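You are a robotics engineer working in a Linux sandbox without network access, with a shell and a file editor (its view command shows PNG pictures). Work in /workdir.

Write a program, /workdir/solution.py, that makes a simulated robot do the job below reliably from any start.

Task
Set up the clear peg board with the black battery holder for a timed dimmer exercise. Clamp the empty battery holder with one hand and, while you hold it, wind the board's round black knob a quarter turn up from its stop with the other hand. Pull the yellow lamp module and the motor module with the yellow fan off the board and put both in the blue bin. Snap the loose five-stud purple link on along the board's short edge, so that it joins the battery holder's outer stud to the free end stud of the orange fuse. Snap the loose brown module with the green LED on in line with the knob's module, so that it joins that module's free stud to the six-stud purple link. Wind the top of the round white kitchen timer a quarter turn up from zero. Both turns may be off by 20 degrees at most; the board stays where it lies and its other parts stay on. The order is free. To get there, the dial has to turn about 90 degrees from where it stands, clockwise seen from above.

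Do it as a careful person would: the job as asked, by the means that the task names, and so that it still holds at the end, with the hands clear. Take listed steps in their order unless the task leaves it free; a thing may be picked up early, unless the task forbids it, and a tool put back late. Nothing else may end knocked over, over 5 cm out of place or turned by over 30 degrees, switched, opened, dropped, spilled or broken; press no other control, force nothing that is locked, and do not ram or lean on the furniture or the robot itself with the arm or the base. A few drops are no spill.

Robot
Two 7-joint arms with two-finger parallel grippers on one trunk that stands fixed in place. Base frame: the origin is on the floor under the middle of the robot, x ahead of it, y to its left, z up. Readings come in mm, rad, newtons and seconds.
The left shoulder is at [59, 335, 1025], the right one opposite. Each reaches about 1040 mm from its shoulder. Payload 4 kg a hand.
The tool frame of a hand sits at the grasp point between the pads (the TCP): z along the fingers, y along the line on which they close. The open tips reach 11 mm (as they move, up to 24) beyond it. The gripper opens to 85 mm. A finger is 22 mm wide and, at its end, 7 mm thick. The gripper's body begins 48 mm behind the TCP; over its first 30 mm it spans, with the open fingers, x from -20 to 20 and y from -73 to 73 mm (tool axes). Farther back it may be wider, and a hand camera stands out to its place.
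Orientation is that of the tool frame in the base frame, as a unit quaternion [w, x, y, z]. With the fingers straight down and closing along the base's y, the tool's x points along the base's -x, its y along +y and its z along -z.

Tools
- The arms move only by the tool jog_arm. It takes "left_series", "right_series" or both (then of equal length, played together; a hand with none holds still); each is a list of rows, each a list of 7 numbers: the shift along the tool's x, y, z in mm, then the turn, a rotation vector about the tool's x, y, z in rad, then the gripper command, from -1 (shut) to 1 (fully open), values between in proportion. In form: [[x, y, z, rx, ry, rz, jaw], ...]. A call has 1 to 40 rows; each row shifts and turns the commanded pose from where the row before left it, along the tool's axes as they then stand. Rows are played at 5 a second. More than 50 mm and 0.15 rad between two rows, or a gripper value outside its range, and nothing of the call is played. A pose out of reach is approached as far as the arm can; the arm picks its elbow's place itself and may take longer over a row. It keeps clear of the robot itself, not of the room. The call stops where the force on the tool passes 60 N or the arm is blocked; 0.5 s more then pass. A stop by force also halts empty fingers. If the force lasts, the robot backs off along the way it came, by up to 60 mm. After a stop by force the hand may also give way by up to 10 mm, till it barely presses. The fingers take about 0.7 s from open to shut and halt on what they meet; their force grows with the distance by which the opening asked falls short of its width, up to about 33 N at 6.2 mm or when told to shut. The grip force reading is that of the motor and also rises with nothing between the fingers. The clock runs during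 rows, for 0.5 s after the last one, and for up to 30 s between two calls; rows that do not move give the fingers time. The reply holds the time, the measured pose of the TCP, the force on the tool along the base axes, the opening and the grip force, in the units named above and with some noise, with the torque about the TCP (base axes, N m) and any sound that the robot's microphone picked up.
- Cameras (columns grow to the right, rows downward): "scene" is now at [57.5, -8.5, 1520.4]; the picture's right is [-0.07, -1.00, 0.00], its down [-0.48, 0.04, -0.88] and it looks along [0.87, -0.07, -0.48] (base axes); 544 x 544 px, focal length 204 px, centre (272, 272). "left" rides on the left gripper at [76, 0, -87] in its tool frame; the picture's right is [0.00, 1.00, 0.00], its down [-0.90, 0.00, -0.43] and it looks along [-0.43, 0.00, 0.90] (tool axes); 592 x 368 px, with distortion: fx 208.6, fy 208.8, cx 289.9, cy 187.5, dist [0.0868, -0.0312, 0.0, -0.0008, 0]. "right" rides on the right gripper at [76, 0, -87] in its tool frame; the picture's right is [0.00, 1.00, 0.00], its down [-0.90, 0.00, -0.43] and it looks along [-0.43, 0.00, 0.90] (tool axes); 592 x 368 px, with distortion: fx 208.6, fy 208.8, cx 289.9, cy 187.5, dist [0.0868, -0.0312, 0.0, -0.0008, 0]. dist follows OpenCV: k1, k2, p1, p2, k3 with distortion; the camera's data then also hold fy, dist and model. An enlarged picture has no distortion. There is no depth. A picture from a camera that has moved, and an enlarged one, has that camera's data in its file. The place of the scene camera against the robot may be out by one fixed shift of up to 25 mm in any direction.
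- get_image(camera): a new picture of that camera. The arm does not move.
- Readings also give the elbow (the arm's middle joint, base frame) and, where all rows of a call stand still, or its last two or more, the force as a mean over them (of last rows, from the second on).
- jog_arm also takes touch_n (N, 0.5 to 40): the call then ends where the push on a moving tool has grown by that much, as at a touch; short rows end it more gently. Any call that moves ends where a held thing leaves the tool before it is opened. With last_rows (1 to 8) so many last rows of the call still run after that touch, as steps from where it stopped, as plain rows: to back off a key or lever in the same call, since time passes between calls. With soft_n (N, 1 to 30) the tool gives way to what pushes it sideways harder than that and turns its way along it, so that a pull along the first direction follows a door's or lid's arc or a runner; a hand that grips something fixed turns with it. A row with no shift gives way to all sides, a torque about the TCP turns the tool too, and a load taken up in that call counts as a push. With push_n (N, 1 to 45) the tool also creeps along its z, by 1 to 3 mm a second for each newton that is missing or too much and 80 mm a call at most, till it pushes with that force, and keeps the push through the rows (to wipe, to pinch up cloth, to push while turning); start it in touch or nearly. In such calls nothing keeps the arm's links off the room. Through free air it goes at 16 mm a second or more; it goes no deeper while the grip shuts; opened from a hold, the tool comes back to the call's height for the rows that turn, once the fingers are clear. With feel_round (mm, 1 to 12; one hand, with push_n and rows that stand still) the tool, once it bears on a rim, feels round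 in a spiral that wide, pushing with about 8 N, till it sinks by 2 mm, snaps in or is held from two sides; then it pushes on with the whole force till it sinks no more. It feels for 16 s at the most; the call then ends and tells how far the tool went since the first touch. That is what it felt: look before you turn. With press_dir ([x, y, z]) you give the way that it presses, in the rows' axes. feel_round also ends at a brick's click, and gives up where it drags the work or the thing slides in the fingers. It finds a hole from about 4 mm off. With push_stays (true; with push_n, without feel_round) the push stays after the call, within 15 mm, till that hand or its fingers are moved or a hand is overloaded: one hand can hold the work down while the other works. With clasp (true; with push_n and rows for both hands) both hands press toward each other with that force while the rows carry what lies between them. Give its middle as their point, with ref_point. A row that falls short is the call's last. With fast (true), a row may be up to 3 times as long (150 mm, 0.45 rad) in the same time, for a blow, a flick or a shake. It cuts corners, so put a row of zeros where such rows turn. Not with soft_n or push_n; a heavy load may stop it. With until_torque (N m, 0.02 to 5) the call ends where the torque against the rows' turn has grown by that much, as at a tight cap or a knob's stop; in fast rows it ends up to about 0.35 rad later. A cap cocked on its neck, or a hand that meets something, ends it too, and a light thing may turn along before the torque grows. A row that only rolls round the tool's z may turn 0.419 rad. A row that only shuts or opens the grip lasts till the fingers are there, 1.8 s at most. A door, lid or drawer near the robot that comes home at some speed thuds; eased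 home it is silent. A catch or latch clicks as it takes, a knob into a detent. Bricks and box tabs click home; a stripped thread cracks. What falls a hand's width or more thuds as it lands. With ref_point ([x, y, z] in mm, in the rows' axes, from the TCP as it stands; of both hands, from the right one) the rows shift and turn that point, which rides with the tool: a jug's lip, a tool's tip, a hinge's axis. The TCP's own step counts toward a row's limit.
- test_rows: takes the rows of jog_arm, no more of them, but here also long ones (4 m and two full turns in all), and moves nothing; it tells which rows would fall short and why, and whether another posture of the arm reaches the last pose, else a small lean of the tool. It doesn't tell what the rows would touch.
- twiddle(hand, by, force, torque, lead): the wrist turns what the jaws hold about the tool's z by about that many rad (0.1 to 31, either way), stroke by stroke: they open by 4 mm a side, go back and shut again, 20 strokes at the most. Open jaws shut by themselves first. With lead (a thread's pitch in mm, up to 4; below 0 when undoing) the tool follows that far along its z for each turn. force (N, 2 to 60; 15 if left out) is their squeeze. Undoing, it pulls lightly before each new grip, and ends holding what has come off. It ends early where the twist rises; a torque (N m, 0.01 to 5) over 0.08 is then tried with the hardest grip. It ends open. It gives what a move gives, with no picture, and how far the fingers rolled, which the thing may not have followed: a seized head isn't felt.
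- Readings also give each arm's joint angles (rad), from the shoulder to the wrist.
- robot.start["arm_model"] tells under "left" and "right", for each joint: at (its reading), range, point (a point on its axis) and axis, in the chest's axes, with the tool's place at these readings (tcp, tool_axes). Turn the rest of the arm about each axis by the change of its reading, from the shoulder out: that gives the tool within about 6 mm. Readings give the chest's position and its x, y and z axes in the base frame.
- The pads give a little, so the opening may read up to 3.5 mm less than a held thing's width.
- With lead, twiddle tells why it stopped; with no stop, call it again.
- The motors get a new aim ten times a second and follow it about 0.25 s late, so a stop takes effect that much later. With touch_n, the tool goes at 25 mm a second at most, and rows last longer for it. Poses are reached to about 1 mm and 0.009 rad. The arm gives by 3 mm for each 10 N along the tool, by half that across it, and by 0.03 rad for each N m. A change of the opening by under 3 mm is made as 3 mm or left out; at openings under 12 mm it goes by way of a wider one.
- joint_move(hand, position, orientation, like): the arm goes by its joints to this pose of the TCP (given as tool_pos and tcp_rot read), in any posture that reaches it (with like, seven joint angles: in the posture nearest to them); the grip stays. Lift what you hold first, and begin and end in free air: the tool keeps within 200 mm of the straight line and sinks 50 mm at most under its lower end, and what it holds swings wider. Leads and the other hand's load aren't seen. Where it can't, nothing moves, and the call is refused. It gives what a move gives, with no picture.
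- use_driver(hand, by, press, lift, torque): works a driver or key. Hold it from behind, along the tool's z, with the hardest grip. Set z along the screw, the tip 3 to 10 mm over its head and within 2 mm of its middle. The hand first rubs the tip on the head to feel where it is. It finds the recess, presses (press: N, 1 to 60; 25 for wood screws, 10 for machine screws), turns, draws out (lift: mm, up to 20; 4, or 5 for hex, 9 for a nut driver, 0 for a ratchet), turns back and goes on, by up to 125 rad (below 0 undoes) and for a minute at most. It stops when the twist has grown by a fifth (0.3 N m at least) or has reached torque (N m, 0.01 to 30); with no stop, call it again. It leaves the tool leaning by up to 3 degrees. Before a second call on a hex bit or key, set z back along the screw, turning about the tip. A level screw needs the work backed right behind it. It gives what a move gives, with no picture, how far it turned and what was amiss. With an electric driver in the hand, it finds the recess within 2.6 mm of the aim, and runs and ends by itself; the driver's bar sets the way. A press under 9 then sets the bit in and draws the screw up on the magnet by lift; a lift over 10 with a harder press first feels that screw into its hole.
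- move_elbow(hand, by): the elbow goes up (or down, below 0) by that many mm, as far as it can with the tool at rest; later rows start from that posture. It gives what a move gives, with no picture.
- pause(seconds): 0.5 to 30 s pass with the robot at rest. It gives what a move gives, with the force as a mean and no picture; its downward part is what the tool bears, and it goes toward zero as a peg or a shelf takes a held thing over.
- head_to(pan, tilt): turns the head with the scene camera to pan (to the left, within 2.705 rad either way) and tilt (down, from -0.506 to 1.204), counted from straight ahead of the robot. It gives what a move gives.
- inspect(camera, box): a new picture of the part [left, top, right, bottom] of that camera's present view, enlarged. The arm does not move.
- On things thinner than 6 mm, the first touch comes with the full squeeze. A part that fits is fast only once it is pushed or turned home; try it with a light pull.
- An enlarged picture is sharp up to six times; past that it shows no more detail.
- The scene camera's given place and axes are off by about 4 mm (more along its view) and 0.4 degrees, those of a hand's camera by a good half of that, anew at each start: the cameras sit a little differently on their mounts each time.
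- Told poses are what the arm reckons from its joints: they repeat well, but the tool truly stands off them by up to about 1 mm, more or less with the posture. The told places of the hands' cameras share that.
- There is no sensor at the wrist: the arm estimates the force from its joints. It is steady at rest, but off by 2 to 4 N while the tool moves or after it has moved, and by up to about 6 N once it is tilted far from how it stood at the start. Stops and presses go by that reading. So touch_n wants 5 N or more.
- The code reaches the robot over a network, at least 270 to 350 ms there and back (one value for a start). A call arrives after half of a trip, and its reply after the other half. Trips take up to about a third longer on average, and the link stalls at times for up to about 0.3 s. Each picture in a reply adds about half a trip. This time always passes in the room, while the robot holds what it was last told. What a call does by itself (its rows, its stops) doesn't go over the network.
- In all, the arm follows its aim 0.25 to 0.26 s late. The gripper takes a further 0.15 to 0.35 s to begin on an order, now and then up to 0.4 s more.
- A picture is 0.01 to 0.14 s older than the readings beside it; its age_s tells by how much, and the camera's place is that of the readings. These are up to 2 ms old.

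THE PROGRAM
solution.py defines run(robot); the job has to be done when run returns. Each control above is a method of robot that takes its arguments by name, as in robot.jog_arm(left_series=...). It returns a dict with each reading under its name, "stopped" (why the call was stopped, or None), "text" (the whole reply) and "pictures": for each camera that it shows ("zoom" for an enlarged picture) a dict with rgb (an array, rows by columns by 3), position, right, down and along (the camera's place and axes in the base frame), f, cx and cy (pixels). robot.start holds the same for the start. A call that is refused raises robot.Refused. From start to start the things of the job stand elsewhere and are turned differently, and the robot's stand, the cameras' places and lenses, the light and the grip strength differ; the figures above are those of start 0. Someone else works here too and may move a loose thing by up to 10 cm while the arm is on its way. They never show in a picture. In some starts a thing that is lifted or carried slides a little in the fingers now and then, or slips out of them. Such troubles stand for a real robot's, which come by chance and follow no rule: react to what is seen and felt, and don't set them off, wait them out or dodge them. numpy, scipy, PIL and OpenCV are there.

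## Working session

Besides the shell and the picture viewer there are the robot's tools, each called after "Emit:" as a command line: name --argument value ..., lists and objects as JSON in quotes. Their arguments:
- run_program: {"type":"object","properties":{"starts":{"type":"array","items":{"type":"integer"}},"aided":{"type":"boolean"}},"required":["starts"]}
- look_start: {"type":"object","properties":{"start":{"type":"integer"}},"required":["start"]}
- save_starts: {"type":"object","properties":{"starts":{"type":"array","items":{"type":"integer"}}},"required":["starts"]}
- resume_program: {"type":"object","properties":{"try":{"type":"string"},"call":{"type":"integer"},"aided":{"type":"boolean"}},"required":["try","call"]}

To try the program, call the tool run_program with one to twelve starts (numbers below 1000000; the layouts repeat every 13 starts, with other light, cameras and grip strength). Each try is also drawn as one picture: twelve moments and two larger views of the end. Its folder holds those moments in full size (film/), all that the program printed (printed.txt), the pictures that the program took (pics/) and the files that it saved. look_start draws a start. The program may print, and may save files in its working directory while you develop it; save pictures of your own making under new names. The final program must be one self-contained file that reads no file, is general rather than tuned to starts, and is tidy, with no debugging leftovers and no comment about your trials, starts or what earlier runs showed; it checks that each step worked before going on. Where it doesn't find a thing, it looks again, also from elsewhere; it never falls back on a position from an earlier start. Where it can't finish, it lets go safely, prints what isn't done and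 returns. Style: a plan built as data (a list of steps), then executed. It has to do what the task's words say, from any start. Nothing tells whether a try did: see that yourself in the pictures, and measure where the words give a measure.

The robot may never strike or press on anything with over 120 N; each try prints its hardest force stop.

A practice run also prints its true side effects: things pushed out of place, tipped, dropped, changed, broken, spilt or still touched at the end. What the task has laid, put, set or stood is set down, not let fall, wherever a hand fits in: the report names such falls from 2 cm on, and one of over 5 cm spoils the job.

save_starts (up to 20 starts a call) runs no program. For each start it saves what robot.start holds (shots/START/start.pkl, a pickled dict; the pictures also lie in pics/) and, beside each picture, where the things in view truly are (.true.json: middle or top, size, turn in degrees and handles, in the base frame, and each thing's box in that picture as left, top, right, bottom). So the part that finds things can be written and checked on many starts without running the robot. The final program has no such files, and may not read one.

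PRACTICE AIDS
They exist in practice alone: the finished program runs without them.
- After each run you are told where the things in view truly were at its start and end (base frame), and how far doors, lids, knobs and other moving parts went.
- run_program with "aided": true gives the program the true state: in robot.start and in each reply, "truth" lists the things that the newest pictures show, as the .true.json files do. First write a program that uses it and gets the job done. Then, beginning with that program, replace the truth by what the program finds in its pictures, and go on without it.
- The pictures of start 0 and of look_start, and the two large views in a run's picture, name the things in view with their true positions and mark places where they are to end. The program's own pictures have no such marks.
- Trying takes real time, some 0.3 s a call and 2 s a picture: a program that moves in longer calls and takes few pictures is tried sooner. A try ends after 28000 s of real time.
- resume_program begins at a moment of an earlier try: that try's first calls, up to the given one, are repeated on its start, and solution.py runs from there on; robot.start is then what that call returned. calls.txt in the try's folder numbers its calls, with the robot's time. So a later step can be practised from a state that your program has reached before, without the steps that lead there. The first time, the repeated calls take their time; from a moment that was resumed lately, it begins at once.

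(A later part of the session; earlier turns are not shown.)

Emit:
run_program --starts '[6012,6013,6014,6015,6016,6017,6018,6019,6020,6021,6022,6023]'

```text
start 6012: the program ran to its end; ended at 494 s after 213 calls; force stops 0; side effects: none; picture: runs/073_start6012/film.png
truly, at the start (base frame, mm): battery holder middle [706.0, 118.0, 915.0], turned -90.0 degrees; dimmer knob middle [601.0, -22.0, 924.0], turned to 0.0 degrees (shut 0.0, open 270.0); lamp module middle [657.0, 34.0, 928.0], turned -90.0 degrees; spares bin middle [894.0, -32.0, 962.0], turned -169.0 degrees; fan motor middle [657.0, -78.0, 929.0], turned -90.0 degrees; practice board middle [657.0, 20.0, 904.0], turned -90.0 degrees; dial middle [851.0, -308.0, 948.0], turned to 0.0 degrees (shut 0.0, open 355.0); magnifying glass middle [498.0, 630.0, 909.0], turned -80.0 degrees; green led module middle [557.0, -200.0, 906.0], turned 0.0 degrees; medium link middle [573.0, -50.0, 917.0], turned -90.0 degrees; fan key middle [601.0, -78.0, 920.0], slid to -0.0 (shut 0.0, open 3.0); push key module middle [601.0, -78.0, 911.0], turned -90.0 degrees; fan middle [657.0, -78.0, 950.0], turned to -0.0 degrees (shut 0.0, open 360.0); dimmer module middle [601.0, -22.0, 911.0], turned -90.0 degrees; battery middle [613.0, -328.0, 911.0], turned 0.0 degrees
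truly, at the end (base frame, mm): battery holder middle [706.0, 121.0, 915.0], turned -90.0 degrees; dimmer knob middle [602.0, -19.0, 924.0], turned to 89.6 degrees (shut 0.0, open 270.0); lamp module middle [926.0, 31.0, 920.0], turned 39.0 degrees; spares bin middle [894.0, -32.0, 962.0], turned -169.0 degrees; fan motor middle [876.0, 34.0, 918.0], turned -153.0 degrees; practice board middle [658.0, 23.0, 904.0], turned -90.0 degrees; dial middle [853.0, -308.0, 948.0], turned to 92.5 degrees (shut 0.0, open 355.0); magnifying glass middle [498.0, 630.0, 909.0], turned -80.0 degrees; battery middle [607.0, -442.0, 911.0], turned -4.0 degrees; microfibre cloth middle [554.0, -666.0, 903.0], its own corners [[383.0, -502.0, 903.0], [392.0, -826.0, 904.0], [715.0, -823.0, 903.0], [706.0, -500.0, 905.0]], 100% lying open; battery middle [623.0, -404.0, 911.0], turned 2.0 degrees; battery tray middle [615.0, -385.0, 910.0], turned 0.0 degrees; battery middle [622.0, -366.0, 911.0], turned 2.0 degrees; battery middle [613.0, -328.0, 911.0], turned 0.0 degrees
truly, parts that move: dimmer knob turns from 0 (shut) to 270 (open) degrees: 0 at the start, 0 to 89.6 on the way, 89.6 at the end; dial turns from 0 (shut) to 355 (open) degrees: 0 at the start, 0 to 93.6 on the way, 92.5 at the end; fan key slides from 0 (shut) to 3 (open) mm: -0 at the start, -0 to -0 on the way, -0 at the end; fan turns from 0 (shut) to 360 (open) degrees: -0 at the start, -28.6 to -0 on the way, -28.6 at the end; lamp switch slides from 0 (shut) to 6 (open) mm: 0 at the start, 0 to 0 on the way, 0 at the end; front bay spring slides from 0 (shut) to 3 (open) mm: -0 at the start, -0 to -0 on the way, -0 at the end; back bay spring slides from 0 (shut) to 3 (open) mm: -0 at the start, -0 to -0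 on the way, -0 at the end; left side bench drawer slides from 0 (shut) to 415 (open) mm: 0 at the start, 0 to 0 on the way, 0 at the end
494 All steps are done.
sounds P@147 P@221 S@358 S@411

start 6013: the program ran to its end; ended at 527 s after 232 calls; force stops 0; side effects: none; picture: runs/073_start6013/film.png
truly, at the start (base frame, mm): battery holder middle [555.0, 1.0, 915.0], turned 177.0 degrees; dimmer knob middle [419.0, 112.0, 924.0], turned to 0.0 degrees (shut 0.0, open 270.0); lamp module middle [473.0, 53.0, 928.0], turned 178.0 degrees; spares bin middle [781.0, -115.0, 962.0], turned 176.0 degrees; fan motor middle [361.0, 58.0, 929.0], turned 178.0 degrees; practice board middle [459.0, 54.0, 904.0], turned 178.0 degrees; dial middle [599.0, -367.0, 948.0], turned to 0.0 degrees (shut 0.0, open 355.0); fan middle [361.0, 58.0, 950.0], turned to -0.0 degrees (shut 0.0, open 360.0); fan key middle [364.0, 114.0, 920.0], slid to -0.0 (shut 0.0, open 3.0); medium link middle [393.0, 141.0, 917.0], turned 178.0 degrees; push key module middle [364.0, 114.0, 911.0], turned 178.0 degrees; dimmer module middle [419.0, 112.0, 911.0], turned 178.0 degrees; green led module middle [402.0, -150.0, 906.0], turned 0.0 degrees; lamp switch module middle [475.0, 109.0, 910.0], turned 178.0 degrees; medium link middle [505.0, 136.0, 917.0], turned 178.0 degrees; six-stud link middle [430.0, 27.0, 910.0], turned 178.0 degrees
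truly, at the end (base frame, mm): battery holder middle [557.0, -1.0, 915.0], turned 178.0 degrees; dimmer knob middle [421.0, 109.0, 924.0], turned to 92.6 degrees (shut 0.0, open 270.0); lamp module middle [794.0, -120.0, 920.0], turned 115.0 degrees; spares bin middle [781.0, -115.0, 962.0], turned 176.0 degrees; fan motor middle [805.0, -65.0, 921.0], turned -68.0 degrees; practice board middle [461.0, 52.0, 904.0], turned 178.0 degrees; dial middle [600.0, -367.0, 948.0], turned to 91.5 degrees (shut 0.0, open 355.0); battery middle [452.0, -392.0, 911.0], turned -4.0 degrees; battery middle [468.0, -354.0, 911.0], turned 2.0 degrees; battery tray middle [460.0, -335.0, 910.0], turned 0.0 degrees; battery middle [467.0, -316.0, 911.0], turned 2.0 degrees; magnifying glass middle [448.0, 680.0, 909.0], turned -80.0 degrees; battery middle [458.0, -278.0, 911.0], turned 0.0 degrees; microfibre cloth middle [504.0, -616.0, 903.0], its own corners [[333.0, -452.0, 903.0], [342.0, -776.0, 904.0], [665.0, -773.0, 903.0], [656.0, -450.0, 905.0]], 100% lying open; kitchen timer middle [600.0, -367.0, 917.0], turned -70.0 degrees; medium link middle [394.0, 138.0, 917.0], turned 178.0 degrees
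truly, parts that move: dimmer knob turns from 0 (shut) to 270 (open) degrees: 0 at the start, 0 to 92.6 on the way, 92.6 at the end; dial turns from 0 (shut) to 355 (open) degrees: 0 at the start, 0 to 92.6 on the way, 91.5 at the end; fan turns from 0 (shut) to 360 (open) degrees: -0 at the start, -0.2 to -0 on the way, -0.2 at the end; fan key slides from 0 (shut) to 3 (open) mm: -0 at the start, -0 to -0 on the way, -0 at the end; lamp switch slides from 0 (shut) to 6 (open) mm: 0 at the start, 0 to 0 on the way, 0 at the end; front bay spring slides from 0 (shut) to 3 (open) mm: -0 at the start, -0 to -0 on the way, -0 at the end; right side bench drawer slides from 0 (shut) to 415 (open) mm: 0 at the start, 0 to 0 on the way, 0 at the end; back bay spring slides from 0 (shut) to 3 (open) mm: -0 at the start, -0 to -0 on the way, -0 at the end
526 All steps are done.
sounds P@140 P@205 P@295 S@335 S@388 S@438

start 6014: the program ran to its end; ended at 570 s after 257 calls; force stops 0; side effects: none; picture: runs/073_start6014/film.png
truly, at the start (base frame, mm): battery holder middle [573.0, 273.0, 915.0], turned -93.0 degrees; dimmer knob middle [462.0, 138.0, 924.0], turned to 0.0 degrees (shut 0.0, open 270.0); lamp module middle [521.0, 191.0, 928.0], turned -93.0 degrees; spares bin middle [911.0, 1.0, 962.0], turned -67.0 degrees; fan motor middle [515.0, 79.0, 929.0], turned -93.0 degrees; practice board middle [520.0, 177.0, 904.0], turned -93.0 degrees; dial middle [644.0, -70.0, 948.0], turned to 0.0 degrees (shut 0.0, open 355.0); fan middle [515.0, 79.0, 950.0], turned to -0.0 degrees (shut 0.0, open 360.0); fan key middle [459.0, 82.0, 920.0], slid to -0.0 (shut 0.0, open 3.0); push key module middle [459.0, 82.0, 911.0], turned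 -93.0 degrees; medium link middle [433.0, 111.0, 917.0], turned -93.0 degrees; green led module middle [520.0, -92.0, 906.0], turned 0.0 degrees; dimmer module middle [462.0, 138.0, 911.0], turned -93.0 degrees; magnifying glass middle [498.0, 630.0, 909.0], turned -80.0 degrees; lamp switch module middle [465.0, 194.0, 910.0], turned -93.0 degrees; six-stud link middle [547.0, 148.0, 910.0], turned -93.0 degrees
truly, at the end (base frame, mm): battery holder middle [575.0, 271.0, 915.0], turned -93.0 degrees; dimmer knob middle [464.0, 136.0, 924.0], turned to 85.9 degrees (shut 0.0, open 270.0); lamp module middle [842.0, -33.0, 913.0], turned 149.0 degrees; spares bin middle [911.0, 1.0, 962.0], turned -67.0 degrees; fan motor middle [878.0, -28.0, 939.0], turned 74.0 degrees; practice board middle [522.0, 176.0, 904.0], turned -93.0 degrees; dial middle [643.0, -72.0, 948.0], turned to 92.0 degrees (shut 0.0, open 355.0); fuse module middle [442.0, 277.0, 910.0], turned -93.0 degrees; magnifying glass middle [498.0, 630.0, 909.0], turned -80.0 degrees; five-stud link middle [500.0, 303.0, 917.0], turned 88.0 degrees; medium link middle [440.0, 221.0, 917.0], turned -93.0 degrees; battery middle [570.0, -334.0, 911.0], turned -4.0 degrees; lamp switch module middle [466.0, 192.0, 910.0], turned -93.0 degrees; microfibre cloth middle [554.0, -666.0, 903.0], its own corners [[383.0, -502.0, 903.0], [392.0, -826.0, 904.0], [715.0, -823.0, 903.0], [706.0, -500.0, 905.0]], 100% lying open; battery middle [586.0, -296.0, 911.0], turned 2.0 degrees; battery tray middle [578.0, -277.0, 910.0], turned 0.0 degrees
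truly, parts that move: dimmer knob turns from 0 (shut) to 270 (open) degrees: 0 at the start, 0 to 86 on the way, 85.9 at the end; dial turns from 0 (shut) to 355 (open) degrees: 0 at the start, 0 to 93.3 on the way, 92 at the end; fan turns from 0 (shut) to 360 (open) degrees: -0 at the start, -0 to 7.7 on the way, 7.7 at the end; fan key slides from 0 (shut) to 3 (open) mm: -0 at the start, -0 to -0 on the way, -0 at the end; lamp switch slides from 0 (shut) to 6 (open) mm: 0 at the start, 0 to 0 on the way, 0 at the end; back bay spring slides from 0 (shut) to 3 (open) mm: -0 at the start, -0 to -0 on the way, -0 at the end; front bay spring slides from 0 (shut) to 3 (open) mm: -0 at the start, -0 to -0 on the way, -0 at the end; left side bench drawer slides from 0 (shut) to 415 (open) mm: 0 at the start, 0 to 0 on the way, 0 at the end
403 the LED module slipped out of the fingers
570 All steps are done.
sounds P@142 P@213 S@384 S@489

start 6015: the program ran to its end; ended at 591 s after 313 calls; force stops 0; side effects: none; picture: runs/073_start6015/film.png
truly, at the start (base frame, mm): battery holder middle [580.0, 251.0, 915.0], turned -90.0 degrees; dimmer knob middle [476.0, 111.0, 924.0], turned to 0.0 degrees (shut 0.0, open 270.0); lamp module middle [532.0, 167.0, 928.0], turned -90.0 degrees; spares bin middle [829.0, -56.0, 962.0], turned 31.0 degrees; fan motor middle [533.0, 55.0, 929.0], turned -90.0 degrees; practice board middle [532.0, 153.0, 904.0], turned -90.0 degrees; dial middle [613.0, -91.0, 948.0], turned to 0.0 degrees (shut 0.0, open 355.0); fan middle [533.0, 55.0, 950.0], turned to -0.0 degrees (shut 0.0, open 360.0); green led module middle [520.0, -100.0, 906.0], turned 0.0 degrees; fan key middle [477.0, 55.0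, 920.0], slid to -0.0 (shut 0.0, open 3.0); medium link middle [448.0, 83.0, 917.0], turned -90.0 degrees; push key module middle [477.0, 55.0, 911.0], turned -90.0 degrees; dimmer module middle [476.0, 111.0, 911.0], turned -90.0 degrees; magnifying glass middle [498.0, 630.0, 909.0], turned -80.0 degrees; kitchen timer middle [613.0, -91.0, 917.0], turned 101.0 degrees; battery middle [576.0, -228.0, 911.0], turned 0.0 degrees
truly, at the end (base frame, mm): battery holder middle [580.0, 250.0, 915.0], turned -90.0 degrees; dimmer knob middle [476.0, 109.0, 924.0], turned to 96.7 degrees (shut 0.0, open 270.0); lamp module middle [841.0, -29.0, 920.0], turned 107.0 degrees; spares bin middle [829.0, -56.0, 962.0], turned 31.0 degrees; fan motor middle [849.0, -70.0, 921.0], turned 112.0 degrees; practice board middle [532.0, 151.0, 904.0], turned -90.0 degrees; dial middle [613.0, -93.0, 948.0], turned to 88.5 degrees (shut 0.0, open 355.0); magnifying glass middle [498.0, 630.0, 909.0], turned -80.0 degrees; fuse module middle [448.0, 249.0, 910.0], turned -90.0 degrees; five-stud link middle [504.0, 277.0, 917.0], turned 90.0 degrees; battery middle [570.0, -342.0, 911.0], turned -4.0 degrees; medium link middle [448.0, 193.0, 917.0], turned -90.0 degrees; microfibre cloth middle [554.0, -666.0, 903.0], its own corners [[383.0, -502.0, 903.0], [392.0, -826.0, 904.0], [715.0, -823.0, 903.0], [706.0, -500.0, 905.0]], 100% lying open; battery middle [586.0, -304.0, 911.0], turned 2.0 degrees; battery tray middle [578.0, -285.0, 910.0], turned 0.0 degrees; battery middle [585.0, -266.0, 911.0], turned 2.0 degrees
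truly, parts that move: dimmer knob turns from 0 (shut) to 270 (open) degrees: 0 at the start, 0 to 96.7 on the way, 96.7 at the end; dial turns from 0 (shut) to 355 (open) degrees: 0 at the start, 0 to 90.1 on the way, 88.5 at the end; fan turns from 0 (shut) to 360 (open) degrees: -0 at the start, -0 to 3.7 on the way, 3.7 at the end; fan key slides from 0 (shut) to 3 (open) mm: -0 at the start, -0 to -0 on the way, -0 at the end; lamp switch slides from 0 (shut) to 6 (open) mm: 0 at the start, 0 to 0 on the way, 0 at the end; back bay spring slides from 0 (shut) to 3 (open) mm: -0 at the start, -0 to -0 on the way, -0 at the end; front bay spring slides from 0 (shut) to 3 (open) mm: -0 at the start, -0 to -0 on the way, -0 at the end; left side bench drawer slides from 0 (shut) to 415 (open) mm: 0 at the start, 0 to 0 on the way, 0 at the end
119 the head camera cannot make out the board
119 the head camera cannot make out the board
119 the head camera cannot make out the board
119 the head camera cannot make out the board
119 the head camera cannot make out the board
119 the head camera cannot make out the board
119 the head camera cannot make out the board
591 Not done: calibrate the head camera
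sounds P@205 P@267 S@431 S@504

start 6016: the program ran to its end; ended at 496 s after 220 calls; force stops 0; side effects: none; picture: runs/073_start6016/film.png
truly, at the start (base frame, mm): battery holder middle [564.0, 70.0, 915.0], turned 159.0 degrees; dimmer knob middle [471.0, 218.0, 924.0], turned to 0.0 degrees (shut 0.0, open 270.0); lamp module middle [503.0, 146.0, 928.0], turned 159.0 degrees; spares bin middle [797.0, 186.0, 962.0], turned -4.0 degrees; fan motor middle [399.0, 187.0, 929.0], turned 159.0 degrees; practice board middle [490.0, 151.0, 904.0], turned 159.0 degrees; dial middle [815.0, 4.0, 948.0], turned to 0.0 degrees (shut 0.0, open 355.0); fan middle [399.0, 187.0, 950.0], turned to -0.0 degrees (shut 0.0, open 360.0); fan key middle [419.0, 239.0, 920.0], slid to -0.0 (shut 0.0, open 3.0); medium link middle [455.0, 255.0, 917.0], turned 159.0 degrees; push key module middle [419.0, 239.0, 911.0], turned 159.0 degrees; green led module middle [470.0, -57.0, 906.0], turned 0.0 degrees; dimmer module middle [471.0, 218.0, 911.0], turned 159.0 degrees; six-stud link middle [454.0, 135.0, 910.0], turned 159.0 degrees; lamp switch module middle [523.0, 198.0, 910.0], turned 159.0 degrees; medium link middle [560.0, 214.0, 917.0], turned 159.0 degrees
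truly, at the end (base frame, mm): battery holder middle [568.0, 70.0, 915.0], turned 159.0 degrees; dimmer knob middle [474.0, 218.0, 924.0], turned to 89.0 degrees (shut 0.0, open 270.0); lamp module middle [814.0, 185.0, 920.0], turned -106.0 degrees; spares bin middle [797.0, 186.0, 962.0], turned -4.0 degrees; fan motor middle [815.0, 133.0, 921.0], turned -109.0 degrees; practice board middle [494.0, 150.0, 904.0], turned 159.0 degrees; dial middle [814.0, 4.0, 948.0], turned to 89.4 degrees (shut 0.0, open 355.0); magnifying glass middle [448.0, 630.0, 909.0], turned -80.0 degrees; fan key middle [422.0, 238.0, 920.0], slid to -0.0 (shut 0.0, open 3.0); medium link middle [458.0, 254.0, 917.0], turned 159.0 degrees; push key module middle [422.0, 238.0, 911.0], turned 159.0 degrees; battery middle [520.0, -299.0, 911.0], turned -4.0 degrees; microfibre cloth middle [504.0, -666.0, 903.0], its own corners [[333.0, -502.0, 903.0], [342.0, -826.0, 904.0], [665.0, -823.0, 903.0], [656.0, -500.0, 905.0]], 100% lying open; dimmer module middle [474.0, 218.0, 911.0], turned 159.0 degrees; battery middle [536.0, -261.0, 911.0], turned 2.0 degrees; battery tray middle [528.0, -242.0, 910.0], turned 0.0 degrees
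truly, parts that move: dimmer knob turns from 0 (shut) to 270 (open) degrees: 0 at the start, 0 to 89 on the way, 89 at the end; dial turns from 0 (shut) to 355 (open) degrees: 0 at the start, 0 to 90.9 on the way, 89.4 at the end; fan turns from 0 (shut) to 360 (open) degrees: -0 at the start, -0 to -0 on the way, 0 at the end; fan key slides from 0 (shut) to 3 (open) mm: -0 at the start, -0 to -0 on the way, -0 at the end; lamp switch slides from 0 (shut) to 6 (open) mm: 0 at the start, 0 to 0 on the way, 0 at the end; front bay spring slides from 0 (shut) to 3 (open) mm: -0 at the start, -0 to -0 on the way, -0 at the end; back bay spring slides from 0 (shut) to 3 (open) mm: -0 at the start, -0 to -0 on the way, -0 at the end; left side bench drawer slides from 0 (shut) to 415 (open) mm: 0 at the start, 0 to 0 on the way, 0 at the end
495 All steps are done.
sounds P@140 P@204 P@275 S@315 S@362 S@415

start 6017: the program ran to its end; ended at 571 s after 248 calls; force stops 0; side effects: none; picture: runs/073_start6017/film.png
truly, at the start (base frame, mm): battery holder middle [590.0, 168.0, 915.0], turned -90.0 degrees; dimmer knob middle [485.0, 28.0, 924.0], turned to 0.0 degrees (shut 0.0, open 270.0); lamp module middle [541.0, 84.0, 928.0], turned -90.0 degrees; spares bin middle [766.0, 292.0, 962.0], turned 6.0 degrees; fan motor middle [541.0, -28.0, 929.0], turned -90.0 degrees; practice board middle [541.0, 70.0, 904.0], turned -90.0 degrees; dial middle [764.0, -139.0, 948.0], turned to 0.0 degrees (shut 0.0, open 355.0); fan middle [541.0, -28.0, 950.0], turned to -0.0 degrees (shut 0.0, open 360.0); medium link middle [457.0, 0.0, 917.0], turned -90.0 degrees; fan key middle [485.0, -28.0, 920.0], slid to -0.0 (shut 0.0, open 3.0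); green led module middle [441.0, -150.0, 906.0], turned 0.0 degrees; medium link middle [457.0, 112.0, 917.0], turned -90.0 degrees; fuse module middle [457.0, 168.0, 910.0], turned -90.0 degrees; push key module middle [485.0, -28.0, 911.0], turned -90.0 degrees; dimmer module middle [485.0, 28.0, 911.0], turned -90.0 degrees; lamp switch module middle [485.0, 84.0, 910.0], turned -90.0 degrees
truly, at the end (base frame, mm): battery holder middle [590.0, 168.0, 915.0], turned -90.0 degrees; dimmer knob middle [486.0, 28.0, 924.0], turned to 92.7 degrees (shut 0.0, open 270.0); lamp module middle [785.0, 273.0, 920.0], turned -84.0 degrees; spares bin middle [766.0, 292.0, 962.0], turned 6.0 degrees; fan motor middle [785.0, 221.0, 921.0], turned 91.0 degrees; practice board middle [542.0, 70.0, 904.0], turned -90.0 degrees; dial middle [764.0, -139.0, 948.0], turned to 92.3 degrees (shut 0.0, open 355.0); battery middle [491.0, -392.0, 911.0], turned -4.0 degrees; battery middle [507.0, -354.0, 911.0], turned 2.0 degrees; magnifying glass middle [448.0, 680.0, 909.0], turned -80.0 degrees; battery tray middle [499.0, -335.0, 910.0], turned 0.0 degrees; battery middle [506.0, -316.0, 911.0], turned 2.0 degrees; microfibre cloth middle [504.0, -616.0, 903.0], its own corners [[333.0, -452.0, 903.0], [342.0, -776.0, 904.0], [665.0, -773.0, 903.0], [656.0, -450.0, 905.0]], 100% lying open; battery middle [497.0, -278.0, 911.0], turned 0.0 degrees; fuse module middle [458.0, 168.0, 910.0], turned -90.0 degrees; five-stud link middle [514.0, 196.0, 917.0], turned 91.0 degrees
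truly, parts that move: dimmer knob turns from 0 (shut) to 270 (open) degrees: 0 at the start, 0 to 92.7 on the way, 92.7 at the end; dial turns from 0 (shut) to 355 (open) degrees: 0 at the start, 0 to 93.5 on the way, 92.3 at the end; fan turns from 0 (shut) to 360 (open) degrees: -0 at the start, -0.4 to 1 on the way, 1 at the end; fan key slides from 0 (shut) to 3 (open) mm: -0 at the start, -0 to -0 on the way, -0 at the end; lamp switch slides from 0 (shut) to 6 (open) mm: 0 at the start, 0 to 0 on the way, 0 at the end; front bay spring slides from 0 (shut) to 3 (open) mm: -0 at the start, -0 to -0 on the way, -0 at the end; left side bench drawer slides from 0 (shut) to 415 (open) mm: 0 at the start, 0 to 0 on the way, 0 at the end; back bay spring slides from 0 (shut) to 3 (open) mm: -0 at the start, -0 to -0 on the way, -0 at the end
297 the knob stands at 66 degrees
571 All steps are done.
sounds P@139 P@202 P@279 S@330 S@434 S@484

start 6018: the program ran to its end; ended at 487 s after 212 calls; force stops 0; side effects: none; picture: runs/073_start6018/film.png
truly, at the start (base frame, mm): battery holder middle [605.0, 118.0, 915.0], turned -90.0 degrees; dimmer knob middle [500.0, -22.0, 924.0], turned to 0.0 degrees (shut 0.0, open 270.0); lamp module middle [556.0, 34.0, 928.0], turned -90.0 degrees; spares bin middle [904.0, 152.0, 962.0], turned -39.0 degrees; fan motor middle [556.0, -78.0, 929.0], turned -90.0 degrees; practice board middle [556.0, 20.0, 904.0], turned -90.0 degrees; dial middle [712.0, -218.0, 948.0], turned to 0.0 degrees (shut 0.0, open 355.0); green led module middle [456.0, -200.0, 906.0], turned 0.0 degrees; fuse module middle [472.0, 118.0, 910.0], turned -90.0 degrees; medium link middle [472.0, -50.0, 917.0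], turned -90.0 degrees; fan key middle [500.0, -78.0, 920.0], slid to -0.0 (shut 0.0, open 3.0); medium link middle [472.0, 62.0, 917.0], turned -90.0 degrees; fan middle [556.0, -78.0, 950.0], turned to -0.0 degrees (shut 0.0, open 360.0); push key module middle [500.0, -78.0, 911.0], turned -90.0 degrees; dimmer module middle [500.0, -22.0, 911.0], turned -90.0 degrees; lamp switch module middle [500.0, 34.0, 910.0], turned -90.0 degrees
truly, at the end (base frame, mm): battery holder middle [606.0, 118.0, 915.0], turned -90.0 degrees; dimmer knob middle [501.0, -22.0, 924.0], turned to 98.0 degrees (shut 0.0, open 270.0); lamp module middle [859.0, 92.0, 913.0], turned 113.0 degrees; spares bin middle [904.0, 152.0, 962.0], turned -39.0 degrees; fan motor middle [879.0, 118.0, 938.0], turned 89.0 degrees; practice board middle [557.0, 20.0, 904.0], turned -90.0 degrees; dial middle [713.0, -217.0, 948.0], turned to 92.5 degrees (shut 0.0, open 355.0); battery middle [506.0, -442.0, 911.0], turned -4.0 degrees; battery middle [522.0, -404.0, 911.0], turned 2.0 degrees; battery tray middle [514.0, -385.0, 910.0], turned 0.0 degrees; battery middle [521.0, -366.0, 911.0], turned 2.0 degrees; magnifying glass middle [498.0, 630.0, 909.0], turned -80.0 degrees; battery middle [512.0, -328.0, 911.0], turned 0.0 degrees; microfibre cloth middle [554.0, -666.0, 903.0], its own corners [[383.0, -502.0, 903.0], [392.0, -826.0, 904.0], [715.0, -823.0, 903.0], [706.0, -500.0, 905.0]], 100% lying open
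truly, parts that move: dimmer knob turns from 0 (shut) to 270 (open) degrees: 0 at the start, 0 to 98 on the way, 98 at the end; dial turns from 0 (shut) to 355 (open) degrees: 0 at the start, 0 to 93.7 on the way, 92.5 at the end; fan key slides from 0 (shut) to 3 (open) mm: -0 at the start, -0 to -0 on the way, -0 at the end; fan turns from 0 (shut) to 360 (open) degrees: -0 at the start, -21.8 to -0 on the way, -21.8 at the end; lamp switch slides from 0 (shut) to 6 (open) mm: 0 at the start, 0 to 0 on the way, 0 at the end; front bay spring slides from 0 (shut) to 3 (open) mm: -0 at the start, -0 to -0 on the way, -0 at the end; back bay spring slides from 0 (shut) to 3 (open) mm: -0 at the start, -0 to -0 on the way, -0 at the end; left side bench drawer slides from 0 (shut) to 415 (open) mm: 0 at the start, 0 to 0 on the way, 0 at the end
487 All steps are done.
sounds P@145 P@211 S@351 S@401

start 6019: the program ran to its end; ended at 495 s after 219 calls; force stops 0; side effects: none; picture: runs/073_start6019/film.png
truly, at the start (base frame, mm): battery holder middle [688.0, 168.0, 915.0], turned -90.0 degrees; dimmer knob middle [583.0, 28.0, 924.0], turned to 0.0 degrees (shut 0.0, open 270.0); lamp module middle [639.0, 84.0, 928.0], turned -90.0 degrees; spares bin middle [911.0, 25.0, 962.0], turned -141.0 degrees; fan motor middle [639.0, -28.0, 929.0], turned -90.0 degrees; practice board middle [639.0, 70.0, 904.0], turned -90.0 degrees; dial middle [775.0, -258.0, 948.0], turned to 0.0 degrees (shut 0.0, open 355.0); green led module middle [539.0, -150.0, 906.0], turned 0.0 degrees; medium link middle [555.0, 112.0, 917.0], turned -90.0 degrees; medium link middle [555.0, 0.0, 917.0], turned -90.0 degrees; fuse module middle [555.0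, 168.0, 910.0], turned -90.0 degrees; push key module middle [583.0, -28.0, 911.0], turned -90.0 degrees; fan middle [639.0, -28.0, 950.0], turned to -0.0 degrees (shut 0.0, open 360.0); lamp switch module middle [583.0, 84.0, 910.0], turned -90.0 degrees; dimmer module middle [583.0, 28.0, 911.0], turned -90.0 degrees; battery middle [595.0, -278.0, 911.0], turned 0.0 degrees
truly, at the end (base frame, mm): battery holder middle [689.0, 165.0, 915.0], turned -90.0 degrees; dimmer knob middle [584.0, 25.0, 924.0], turned to 93.8 degrees (shut 0.0, open 270.0); lamp module middle [865.0, 94.0, 913.0], turned 2.0 degrees; spares bin middle [911.0, 25.0, 962.0], turned -141.0 degrees; fan motor middle [882.0, 71.0, 939.0], turned 82.0 degrees; practice board middle [640.0, 67.0, 904.0], turned -90.0 degrees; dial middle [775.0, -256.0, 948.0], turned to 91.7 degrees (shut 0.0, open 355.0); battery middle [589.0, -392.0, 911.0], turned -4.0 degrees; magnifying glass middle [548.0, 680.0, 909.0], turned -80.0 degrees; battery middle [605.0, -354.0, 911.0], turned 2.0 degrees; battery tray middle [597.0, -335.0, 910.0], turned 0.0 degrees; battery middle [604.0, -316.0, 911.0], turned 2.0 degrees; microfibre cloth middle [604.0, -616.0, 903.0], its own corners [[433.0, -452.0, 903.0], [442.0, -776.0, 904.0], [765.0, -773.0, 903.0], [756.0, -450.0, 905.0]], 100% lying open; battery middle [595.0, -278.0, 911.0], turned 0.0 degrees
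truly, parts that move: dimmer knob turns from 0 (shut) to 270 (open) degrees: 0 at the start, 0 to 93.9 on the way, 93.8 at the end; dial turns from 0 (shut) to 355 (open) degrees: 0 at the start, 0 to 93 on the way, 91.7 at the end; fan turns from 0 (shut) to 360 (open) degrees: -0 at the start, -0 to 0.2 on the way, 0.2 at the end; lamp switch slides from 0 (shut) to 6 (open) mm: 0 at the start, 0 to 0 on the way, 0 at the end; fan key slides from 0 (shut) to 3 (open) mm: -0 at the start, -0 to -0 on the way, -0 at the end; front bay spring slides from 0 (shut) to 3 (open) mm: -0 at the start, -0 to -0 on the way, -0 at the end; back bay spring slides from 0 (shut) to 3 (open) mm: -0 at the start, -0 to -0 on the way, -0 at the end; left side bench drawer slides from 0 (shut) to 415 (open) mm: 0 at the start, 0 to 0 on the way, 0 at the end
495 All steps are done.
sounds P@140 P@206 S@357 S@409

start 6020: the program ran to its end; ended at 561 s after 241 calls; force stops 0; side effects: none; picture: runs/073_start6020/film.png
truly, at the start (base frame, mm): battery holder middle [669.0, 200.0, 915.0], turned -90.0 degrees; dimmer knob middle [564.0, 60.0, 924.0], turned to 0.0 degrees (shut 0.0, open 270.0); lamp module middle [620.0, 116.0, 928.0], turned -90.0 degrees; spares bin middle [907.0, 59.0, 962.0], turned -150.0 degrees; fan motor middle [620.0, 4.0, 929.0], turned -90.0 degrees; practice board middle [620.0, 102.0, 904.0], turned -90.0 degrees; dial middle [748.0, -242.0, 948.0], turned to 0.0 degrees (shut 0.0, open 355.0); green led module middle [520.0, -118.0, 906.0], turned 0.0 degrees; medium link middle [536.0, 144.0, 917.0], turned -90.0 degrees; medium link middle [536.0, 32.0, 917.0], turned -90.0 degrees; fan key middle [564.0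, 4.0, 920.0], slid to -0.0 (shut 0.0, open 3.0); fuse module middle [536.0, 200.0, 910.0], turned -90.0 degrees; push key module middle [564.0, 4.0, 911.0], turned -90.0 degrees; fan middle [620.0, 4.0, 950.0], turned to -0.0 degrees (shut 0.0, open 360.0); lamp switch module middle [564.0, 116.0, 910.0], turned -90.0 degrees; dimmer module middle [564.0, 60.0, 911.0], turned -90.0 degrees
truly, at the end (base frame, mm): battery holder middle [670.0, 198.0, 915.0], turned -90.0 degrees; dimmer knob middle [565.0, 57.0, 924.0], turned to 91.2 degrees (shut 0.0, open 270.0); lamp module middle [904.0, 134.0, 921.0], turned 75.0 degrees; spares bin middle [907.0, 59.0, 962.0], turned -150.0 degrees; fan motor middle [908.0, 107.0, 921.0], turned 140.0 degrees; practice board middle [621.0, 100.0, 904.0], turned -90.0 degrees; dial middle [749.0, -242.0, 948.0], turned to 92.4 degrees (shut 0.0, open 355.0); magnifying glass middle [498.0, 580.0, 909.0], turned -80.0 degrees; battery middle [570.0, -360.0, 911.0], turned -4.0 degrees; battery middle [586.0, -322.0, 911.0], turned 2.0 degrees; battery tray middle [578.0, -303.0, 910.0], turned 0.0 degrees; battery middle [585.0, -284.0, 911.0], turned 2.0 degrees; battery middle [576.0, -246.0, 911.0], turned 0.0 degrees; microfibre cloth middle [554.0, -716.0, 903.0], its own corners [[383.0, -552.0, 903.0], [392.0, -876.0, 904.0], [715.0, -873.0, 903.0], [706.0, -550.0, 905.0]], 100% lying open
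truly, parts that move: dimmer knob turns from 0 (shut) to 270 (open) degrees: 0 at the start, 0 to 91.2 on the way, 91.2 at the end; dial turns from 0 (shut) to 355 (open) degrees: 0 at the start, 0 to 93.6 on the way, 92.4 at the end; fan key slides from 0 (shut) to 3 (open) mm: -0 at the start, -0 to -0 on the way, -0 at the end; fan turns from 0 (shut) to 360 (open) degrees: -0 at the start, -28.4 to 7.3 on the way, -22.5 at the end; lamp switch slides from 0 (shut) to 6 (open) mm: 0 at the start, 0 to 0 on the way, 0 at the end; front bay spring slides from 0 (shut) to 3 (open) mm: -0 at the start, -0 to -0 on the way, -0 at the end; back bay spring slides from 0 (shut) to 3 (open) mm: -0 at the start, -0 to -0 on the way, -0 at the end; left side bench drawer slides from 0 (shut) to 415 (open) mm: 0 at the start, 0 to 0 on the way, 0 at the end
211 the fan module slipped out of the fingers
561 All steps are done.
sounds P@139 P@208 S@422 S@473

start 6021: the program ran to its end; ended at 578 s after 260 calls; force stops 0; side effects: none; picture: runs/073_start6021/film.png
truly, at the start (base frame, mm): battery holder middle [636.0, -31.0, 915.0], turned -168.0 degrees; dimmer knob middle [477.0, 41.0, 924.0], turned to 0.0 degrees (shut 0.0, open 270.0); lamp module middle [544.0, -2.0, 928.0], turned -168.0 degrees; spares bin middle [864.0, -118.0, 962.0], turned 72.0 degrees; fan motor middle [434.0, -26.0, 929.0], turned -168.0 degrees; practice board middle [530.0, -5.0, 904.0], turned -168.0 degrees; dial middle [573.0, -218.0, 948.0], turned to 0.0 degrees (shut 0.0, open 355.0); medium link middle [444.0, 62.0, 917.0], turned -168.0 degrees; fan key middle [422.0, 29.0, 920.0], slid to -0.0 (shut 0.0, open 3.0); fan middle [434.0, -26.0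, 950.0], turned to -0.0 degrees (shut 0.0, open 360.0); push key module middle [422.0, 29.0, 911.0], turned -168.0 degrees; dimmer module middle [477.0, 41.0, 911.0], turned -168.0 degrees; medium link middle [553.0, 86.0, 917.0], turned -168.0 degrees; green led module middle [478.0, -200.0, 906.0], turned 0.0 degrees; lamp switch module middle [532.0, 53.0, 910.0], turned -168.0 degrees; six-stud link middle [509.0, -38.0, 910.0], turned -168.0 degrees
truly, at the end (base frame, mm): battery holder middle [638.0, -31.0, 915.0], turned -168.0 degrees; dimmer knob middle [479.0, 41.0, 924.0], turned to 91.5 degrees (shut 0.0, open 270.0); lamp module middle [866.0, -102.0, 920.0], turned 118.0 degrees; spares bin middle [864.0, -118.0, 962.0], turned 72.0 degrees; fan motor middle [877.0, -143.0, 929.0], turned -64.0 degrees; practice board middle [532.0, -5.0, 904.0], turned -168.0 degrees; dial middle [574.0, -217.0, 948.0], turned to 92.2 degrees (shut 0.0, open 355.0); battery middle [528.0, -442.0, 911.0], turned -4.0 degrees; magnifying glass middle [498.0, 630.0, 909.0], turned -80.0 degrees; battery middle [544.0, -404.0, 911.0], turned 2.0 degrees; battery tray middle [536.0, -385.0, 910.0], turned 0.0 degrees; battery middle [543.0, -366.0, 911.0], turned 2.0 degrees; battery middle [534.0, -328.0, 911.0], turned 0.0 degrees; microfibre cloth middle [554.0, -666.0, 903.0], its own corners [[383.0, -502.0, 903.0], [392.0, -826.0, 904.0], [715.0, -823.0, 903.0], [706.0, -500.0, 905.0]], 100% lying open
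truly, parts that move: dimmer knob turns from 0 (shut) to 270 (open) degrees: 0 at the start, 0 to 91.5 on the way, 91.5 at the end; dial turns from 0 (shut) to 355 (open) degrees: 0 at the start, 0 to 93.3 on the way, 92.2 at the end; fan key slides from 0 (shut) to 3 (open) mm: -0 at the start, -0 to -0 on the way, -0 at the end; fan turns from 0 (shut) to 360 (open) degrees: -0 at the start, -9.8 to -0 on the way, -9.8 at the end; lamp switch slides from 0 (shut) to 6 (open) mm: 0 at the start, 0 to 0 on the way, 0 at the end; front bay spring slides from 0 (shut) to 3 (open) mm: -0 at the start, -0 to -0 on the way, -0 at the end; back bay spring slides from 0 (shut) to 3 (open) mm: -0 at the start, -0 to -0 on the way, -0 at the end; left side bench drawer slides from 0 (shut) to 415 (open) mm: 0 at the start, 0 to 0 on the way, 0 at the end
290 the knob stands at 1 degrees
578 All steps are done.
sounds P@135 P@201 P@275 S@321 S@446 S@500

start 6022: the program ran to its end; ended at 513 s after 227 calls; force stops 0; side effects: none; picture: runs/073_start6022/film.png
truly, at the start (base frame, mm): battery holder middle [430.0, -23.0, 915.0], turned 102.0 degrees; dimmer knob middle [503.0, 136.0, 924.0], turned to 0.0 degrees (shut 0.0, open 270.0); lamp module middle [460.0, 69.0, 928.0], turned 102.0 degrees; spares bin middle [860.0, -49.0, 962.0], turned -66.0 degrees; fan motor middle [436.0, 179.0, 929.0], turned 102.0 degrees; practice board middle [457.0, 83.0, 904.0], turned 102.0 degrees; dial middle [685.0, -288.0, 948.0], turned to 0.0 degrees (shut 0.0, open 355.0); fan middle [436.0, 179.0, 950.0], turned to -0.0 degrees (shut 0.0, open 360.0); six-stud link middle [424.0, 105.0, 910.0], turned 102.0 degrees; fan key middle [491.0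, 191.0, 920.0], slid to -0.0 (shut 0.0, open 3.0); push key module middle [491.0, 191.0, 911.0], turned 102.0 degrees; green led module middle [504.0, -200.0, 906.0], turned 0.0 degrees; dimmer module middle [503.0, 136.0, 911.0], turned 102.0 degrees; medium link middle [524.0, 169.0, 917.0], turned 102.0 degrees; lamp switch module middle [515.0, 81.0, 910.0], turned 102.0 degrees; fuse module middle [560.0, 5.0, 910.0], turned 102.0 degrees
truly, at the end (base frame, mm): battery holder middle [433.0, -26.0, 915.0], turned 102.0 degrees; dimmer knob middle [505.0, 133.0, 924.0], turned to 88.4 degrees (shut 0.0, open 270.0); lamp module middle [851.0, -81.0, 920.0], turned -104.0 degrees; spares bin middle [860.0, -49.0, 962.0], turned -66.0 degrees; fan motor middle [785.0, -76.0, 932.0], turned -31.0 degrees; practice board middle [459.0, 80.0, 904.0], turned 102.0 degrees; dial middle [690.0, -290.0, 948.0], turned to 87.8 degrees (shut 0.0, open 355.0); magnifying glass middle [448.0, 630.0, 909.0], turned -80.0 degrees; battery middle [554.0, -442.0, 911.0], turned -4.0 degrees; battery middle [570.0, -404.0, 911.0], turned 2.0 degrees; battery tray middle [562.0, -385.0, 910.0], turned 0.0 degrees; battery middle [569.0, -366.0, 911.0], turned 2.0 degrees; microfibre cloth middle [504.0, -666.0, 903.0], its own corners [[333.0, -502.0, 903.0], [342.0, -826.0, 904.0], [665.0, -823.0, 903.0], [656.0, -500.0, 905.0]], 100% lying open; battery middle [560.0, -328.0, 911.0], turned 0.0 degrees; fan key middle [493.0, 188.0, 920.0], slid to -0.0 (shut 0.0, open 3.0); push key module middle [493.0, 188.0, 911.0], turned 102.0 degrees
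truly, parts that move: dimmer knob turns from 0 (shut) to 270 (open) degrees: 0 at the start, 0 to 88.4 on the way, 88.4 at the end; dial turns from 0 (shut) to 355 (open) degrees: 0 at the start, 0 to 89 on the way, 87.8 at the end; fan turns from 0 (shut) to 360 (open) degrees: -0 at the start, -11.2 to -0 on the way, -11.2 at the end; fan key slides from 0 (shut) to 3 (open) mm: -0 at the start, -0 to -0 on the way, -0 at the end; lamp switch slides from 0 (shut) to 6 (open) mm: 0 at the start, 0 to 0 on the way, 0 at the end; front bay spring slides from 0 (shut) to 3 (open) mm: -0 at the start, -0 to -0 on the way, -0 at the end; back bay spring slides from 0 (shut) to 3 (open) mm: -0 at the start, -0 to -0 on the way, -0 at the end; left side bench drawer slides from 0 (shut) to 415 (open) mm: 0 at the start, 0 to 0 on the way, 0 at the end
513 All steps are done.
sounds P@139 P@213 S@369 S@427

start 6023: the program ran to its end; ended at 661 s after 313 calls; force stops 0; side effects: lamp was dropped, not set down; lamp module was let fall 14 cm into its place; picture: runs/073_start6023/film.png
truly, at the start (base frame, mm): battery holder middle [429.0, 131.0, 915.0], turned -44.0 degrees; dimmer knob middle [459.0, -42.0, 924.0], turned to 0.0 degrees (shut 0.0, open 270.0); lamp module middle [457.0, 38.0, 928.0], turned -43.0 degrees; spares bin middle [870.0, -93.0, 962.0], turned -160.0 degrees; fan motor middle [538.0, -39.0, 929.0], turned -43.0 degrees; practice board middle [467.0, 28.0, 904.0], turned -43.0 degrees; dial middle [747.0, -395.0, 948.0], turned to 0.0 degrees (shut 0.0, open 355.0); medium link middle [460.0, -81.0, 917.0], turned -43.0 degrees; fuse module middle [338.0, 35.0, 910.0], turned -43.0 degrees; medium link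 middle [379.0, -4.0, 917.0], turned -43.0 degrees; fan key middle [500.0, -80.0, 920.0], slid to -0.0 (shut 0.0, open 3.0); dimmer module middle [459.0, -42.0, 911.0], turned -43.0 degrees; push key module middle [500.0, -80.0, 911.0], turned -43.0 degrees; lamp switch module middle [418.0, -3.0, 910.0], turned -43.0 degrees; fan middle [538.0, -39.0, 950.0], turned to -0.0 degrees (shut 0.0, open 360.0); green led module middle [531.0, -250.0, 906.0], turned 0.0 degrees
truly, at the end (base frame, mm): battery holder middle [429.0, 130.0, 915.0], turned -43.0 degrees; dimmer knob middle [460.0, -42.0, 924.0], turned to 94.0 degrees (shut 0.0, open 270.0); lamp module middle [898.0, -63.0, 921.0], turned -127.0 degrees; spares bin middle [870.0, -93.0, 962.0], turned -160.0 degrees; fan motor middle [881.0, -27.0, 921.0], turned 78.0 degrees; practice board middle [468.0, 28.0, 904.0], turned -43.0 degrees; dial middle [747.0, -395.0, 948.0], turned to 92.6 degrees (shut 0.0, open 355.0); magnifying glass middle [448.0, 580.0, 909.0], turned -80.0 degrees; battery middle [581.0, -492.0, 911.0], turned -4.0 degrees; battery middle [597.0, -454.0, 911.0], turned 2.0 degrees; battery tray middle [589.0, -435.0, 910.0], turned 0.0 degrees; battery middle [596.0, -416.0, 911.0], turned 2.0 degrees; battery middle [587.0, -378.0, 911.0], turned 0.0 degrees; microfibre cloth middle [504.0, -716.0, 903.0], its own corners [[333.0, -552.0, 903.0], [342.0, -876.0, 904.0], [665.0, -873.0, 903.0], [656.0, -550.0, 905.0]], 100% lying open
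truly, parts that move: dimmer knob turns from 0 (shut) to 270 (open) degrees: 0 at the start, 0 to 94 on the way, 94 at the end; dial turns from 0 (shut) to 355 (open) degrees: 0 at the start, 0 to 93.7 on the way, 92.6 at the end; fan key slides from 0 (shut) to 3 (open) mm: -0 at the start, -0 to -0 on the way, -0 at the end; fan turns from 0 (shut) to 360 (open) degrees: -0 at the start, -187.3 to 0.5 on the way, -187.3 at the end; lamp switch slides from 0 (shut) to 6 (open) mm: 0 at the start, 0 to 0 on the way, 0 at the end; front bay spring slides from 0 (shut) to 3 (open) mm: -0 at the start, -0 to -0 on the way, -0 at the end; back bay spring slides from 0 (shut) to 3 (open) mm: -0 at the start, -0 to -0 on the way, -0 at the end; left side bench drawer slides from 0 (shut) to 415 (open) mm: 0 at the start, 0 to 0 on the way, 0 at the end
152 the lamp module slipped out of the fingers
447 the five-stud link slipped out of the fingers
661 All steps are done.
sounds P@142 thud@152 P@336 S@524 S@578
```

```bash
cd /workdir; n=$(grep -n "slipped" runs/073_start6023/log.txt | head -1 | cut -d: -f1); sed -n "$((n-12)),$((n+8))p" runs/073_start6023/log.txt | cut -c1-230; echo; n=$(grep -n "calibrate the head" runs/073_start6015/log.txt | head -1 | cut -d: -f1); sed -n "$((n-3)),$((n+8))p" runs/073_start6015/log.txt | cut -c1-250; sed -n 28,40p runs/073_start6015/calls.txt | cut -c1-160; ls runs/073_start6015/pics | head -60 | tr '\n' ' '
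```

```text
 52 125.2   jog r n=19  p=[ 298.4 -468.3 1178.5] F=[-0.9 -1.1  0.5] w=0.0 g=29 q7=0.51 sw=0.06  
 53 131.8   jog l n=26  p=[ 410.4  -10.  1030.7] F=[ 0.1 -2.3  1.2] w=32.0 g=0 q7=0.86 sw=0.46  
 54 131.8 MEASURE l peg board ok [466.3  27.  899.6 -43.6] truth None
 55 134.8   jog l n=4  p=[401.  -21.8 995.1] F=[ 1.5 -2.2  0.5] w=32.0 g=0 q7=0.79 sw=0.47  
 56 135.9   jog l n=1  p=[407.9 -15.1 978.8] F=[ 1.5 -0.9  2.2] w=32.0 g=0 q7=0.78 sw=0.46  
 57 138.7   jog l n=10 {'touch_n': 8.0} p=[428.    6.6 937.6] F=[ 1.8 -1.3  0. ] w=32.0 g=0 q7=0.75 sw=0.45  
 58 140.4   jog l n=2  p=[427.8   6.4 938.1] F=[ 1.9 -1.5  0.6] w=22.2 g=36 q7=0.75 sw=0.45  
 59 142.4   jog l n=6  p=[428.3   6.3 962.4] F=[ 1.5 -0.8  0.9] w=22.2 g=36 q7=0.79 sw=0.44  ['heard: pop']
 60 143.9   jog l n=3  p=[408.3 -14.6 978.8] F=[ 3.  -1.6  2.1] w=22.2 g=36 q7=0.79 sw=0.45  
 60 143.9 WAY_INTO_BIN ('left', 13.7, array([844.7, -17.4, 984.7]))
 61 146.2   jog l n=2  p=[468.4  -9.5 978.2] F=[ 2.2 -1.9  1.5] w=22.2 g=36 q7=0.92 sw=0.46  
 62 151.6   jog l n=22  p=[ 826.6   19.9 1120.1] F=[ 1.1 -1.2  1.5] w=0.0 g=29 q7=0.84 sw=1.00 22 (left hand): the held thing left the tool; the commanded  ['heard: thud']
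 62 151.6 PRINT put the lamp module in the blue bin: the lamp module slipped out of the fingers
 63 156.9   jog l n=22  p=[ 299.4  469.6 1178.9] F=[ 2.8 -1.6  0.8] w=0.0 g=29 q7=0.62 sw=-0.09  
 64 160.0   joi l n=0  p=[ 299.7  470.  1179.3] F=[ 1.2 -0.9  2.1] w=0.0 g=30 q7=0.54 sw=0.01  
 70 160.0 SURVEY {'peg board': array([466.3,  27. , 899.6, -43.6]), 'blue bin': array([871. , -93. , 899.5, 200.5]), 'kitchen timer': array([ 741.5, -387. ,  899.5,    0. ])}
 93 184.7   jog l n=15  p=[ 417.    66.2 1100.6] F=[ 2.4 -0.9  1.5] w=0.0 g=29 q7=0.14 sw=-0.08  
 95 187.8   jog l n=8  p=[ 397.7  270.9 1098.6] F=[ 2.2 -0.1  2.4] w=0.0 g=29 q7=0.33 sw=-0.20  
 97 191.4   jog l n=10  p=[ 666.8  262.9 1098.5] F=[0.6 0.8 0.8] w=0.0 g=29 q7=-0.18 sw=0.19  
 99 195.9   jog l n=15  p=[ 298.8  468.1 1179.7] F=[ 1.7 -2.1  1.2] w=0.0 g=29 q7=0.54 sw=-0.00  
103 203.8   jog l n=16  p=[ 656.6  203.4 1066.3] F=[ 0.9 -1.6  2.1] w=85.0 g=0 q7=-1.31 sw=0.33  

 56 108.8   jog r n=1  p=[560.2 111.1 943.2] F=[ 1.8 -1.7 -0.9] w=0.0 g=26 q7=-0.81 sw=0.36  
 57 110.4   jog r n=5 {'touch_n': 5.0} p=[559.6 111.  938.2] F=[ 0.7 -1.9 -0.3] w=0.0 g=25 q7=-0.81 sw=0.35 3 (right hand): the force on the tool changed by as much as  
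 58 111.8   jog r n=3  p=[560.5 109.5 972.1] F=[ 2.8 -0.8 -2. ] w=0.0 g=26 q7=-0.79 sw=0.37  
 58 111.8 == calibrate the head camera 
 59 117.5   jog r n=23  p=[ 302.3 -470.6 1181.7] F=[ 2.2 -0.6 -0.4] w=0.0 g=26 q7=0.52 sw=0.04  
 62 119.0 PRINT calibrate the head camera: the head camera cannot make out the board
 68 119.0 SURVEY {'peg board': array([531.4, 152.8, 899.2, -89.5]), 'blue bin': array([854.5, -57.5, 900. ,  29.5]), 'kitchen timer': array([624.5, -99. , 900. ,   0. ])}
 69 119.0 PRINT calibrate the head camera: the head camera cannot make out the board
 75 119.0 SURVEY {'peg board': array([531.4, 152.8, 899.2, -89.5]), 'blue bin': array([854.5, -57.5, 900. ,  29.5]), 'kitchen timer': array([624.5, -99. , 900. ,   0. ])}
 76 119.0 PRINT calibrate the head camera: the head camera cannot make out the board
 82 119.0 SURVEY {'peg board': array([531.4, 152.8, 899.2, -89.5]), 'blue bin': array([854.5, -57.5, 900. ,  29.5]), 'kitchen timer': array([624.5, -99. , 900. ,   0. ])}
 83 119.0 PRINT calibrate the head camera: the head camera cannot make out the board
28 39.0 s inspect
29 39.5 s inspect
30 40.0 s inspect
31 40.5 s inspect
32 41.0 s inspect
33 41.5 s inspect
34 47.5 s jog_arm
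35 47.8 s inspect
36 54.0 s jog_arm
37 54.4 s inspect
38 61.5 s jog_arm
39 61.8 s inspect
40 66.3 s jog_arm
000_left.json 000_left.png 000_right.json 000_right.png 000_scene.json 000_scene.png 007_scene.json 007_scene.png 008_zoom.json 008_zoom.png 009_zoom.json 009_zoom.png 010_zoom.json 010_zoom.png 011_zoom.json 011_zoom.png 012_zoom.json 012_zoom.png 013_zoom.json 013_zoom.png 014_zoom.json 014_zoom.png 016_zoom.json 016_zoom.png 017_zoom.json 017_zoom.png 018_zoom.json 018_zoom.png 019_zoom.json 019_zoom.png 020_zoom.json 020_zoom.png 023_scene.json 023_scene.png 024_zoom.json 024_zoom.png 025_zoom.json 025_zoom.png 026_zoom.json 026_zoom.png 027_zoom.json 027_zoom.png 028_zoom.json 028_zoom.png 029_zoom.json 029_zoom.png 032_scene.json 032_scene.png 033_zoom.json 033_zoom.png 034_zoom.json 034_zoom.png 035_zoom.json 035_zoom.png 036_zoom.json 036_zoom.png 037_zoom.json 037_zoom.png 038_zoom.json 038_zoom.png 
```

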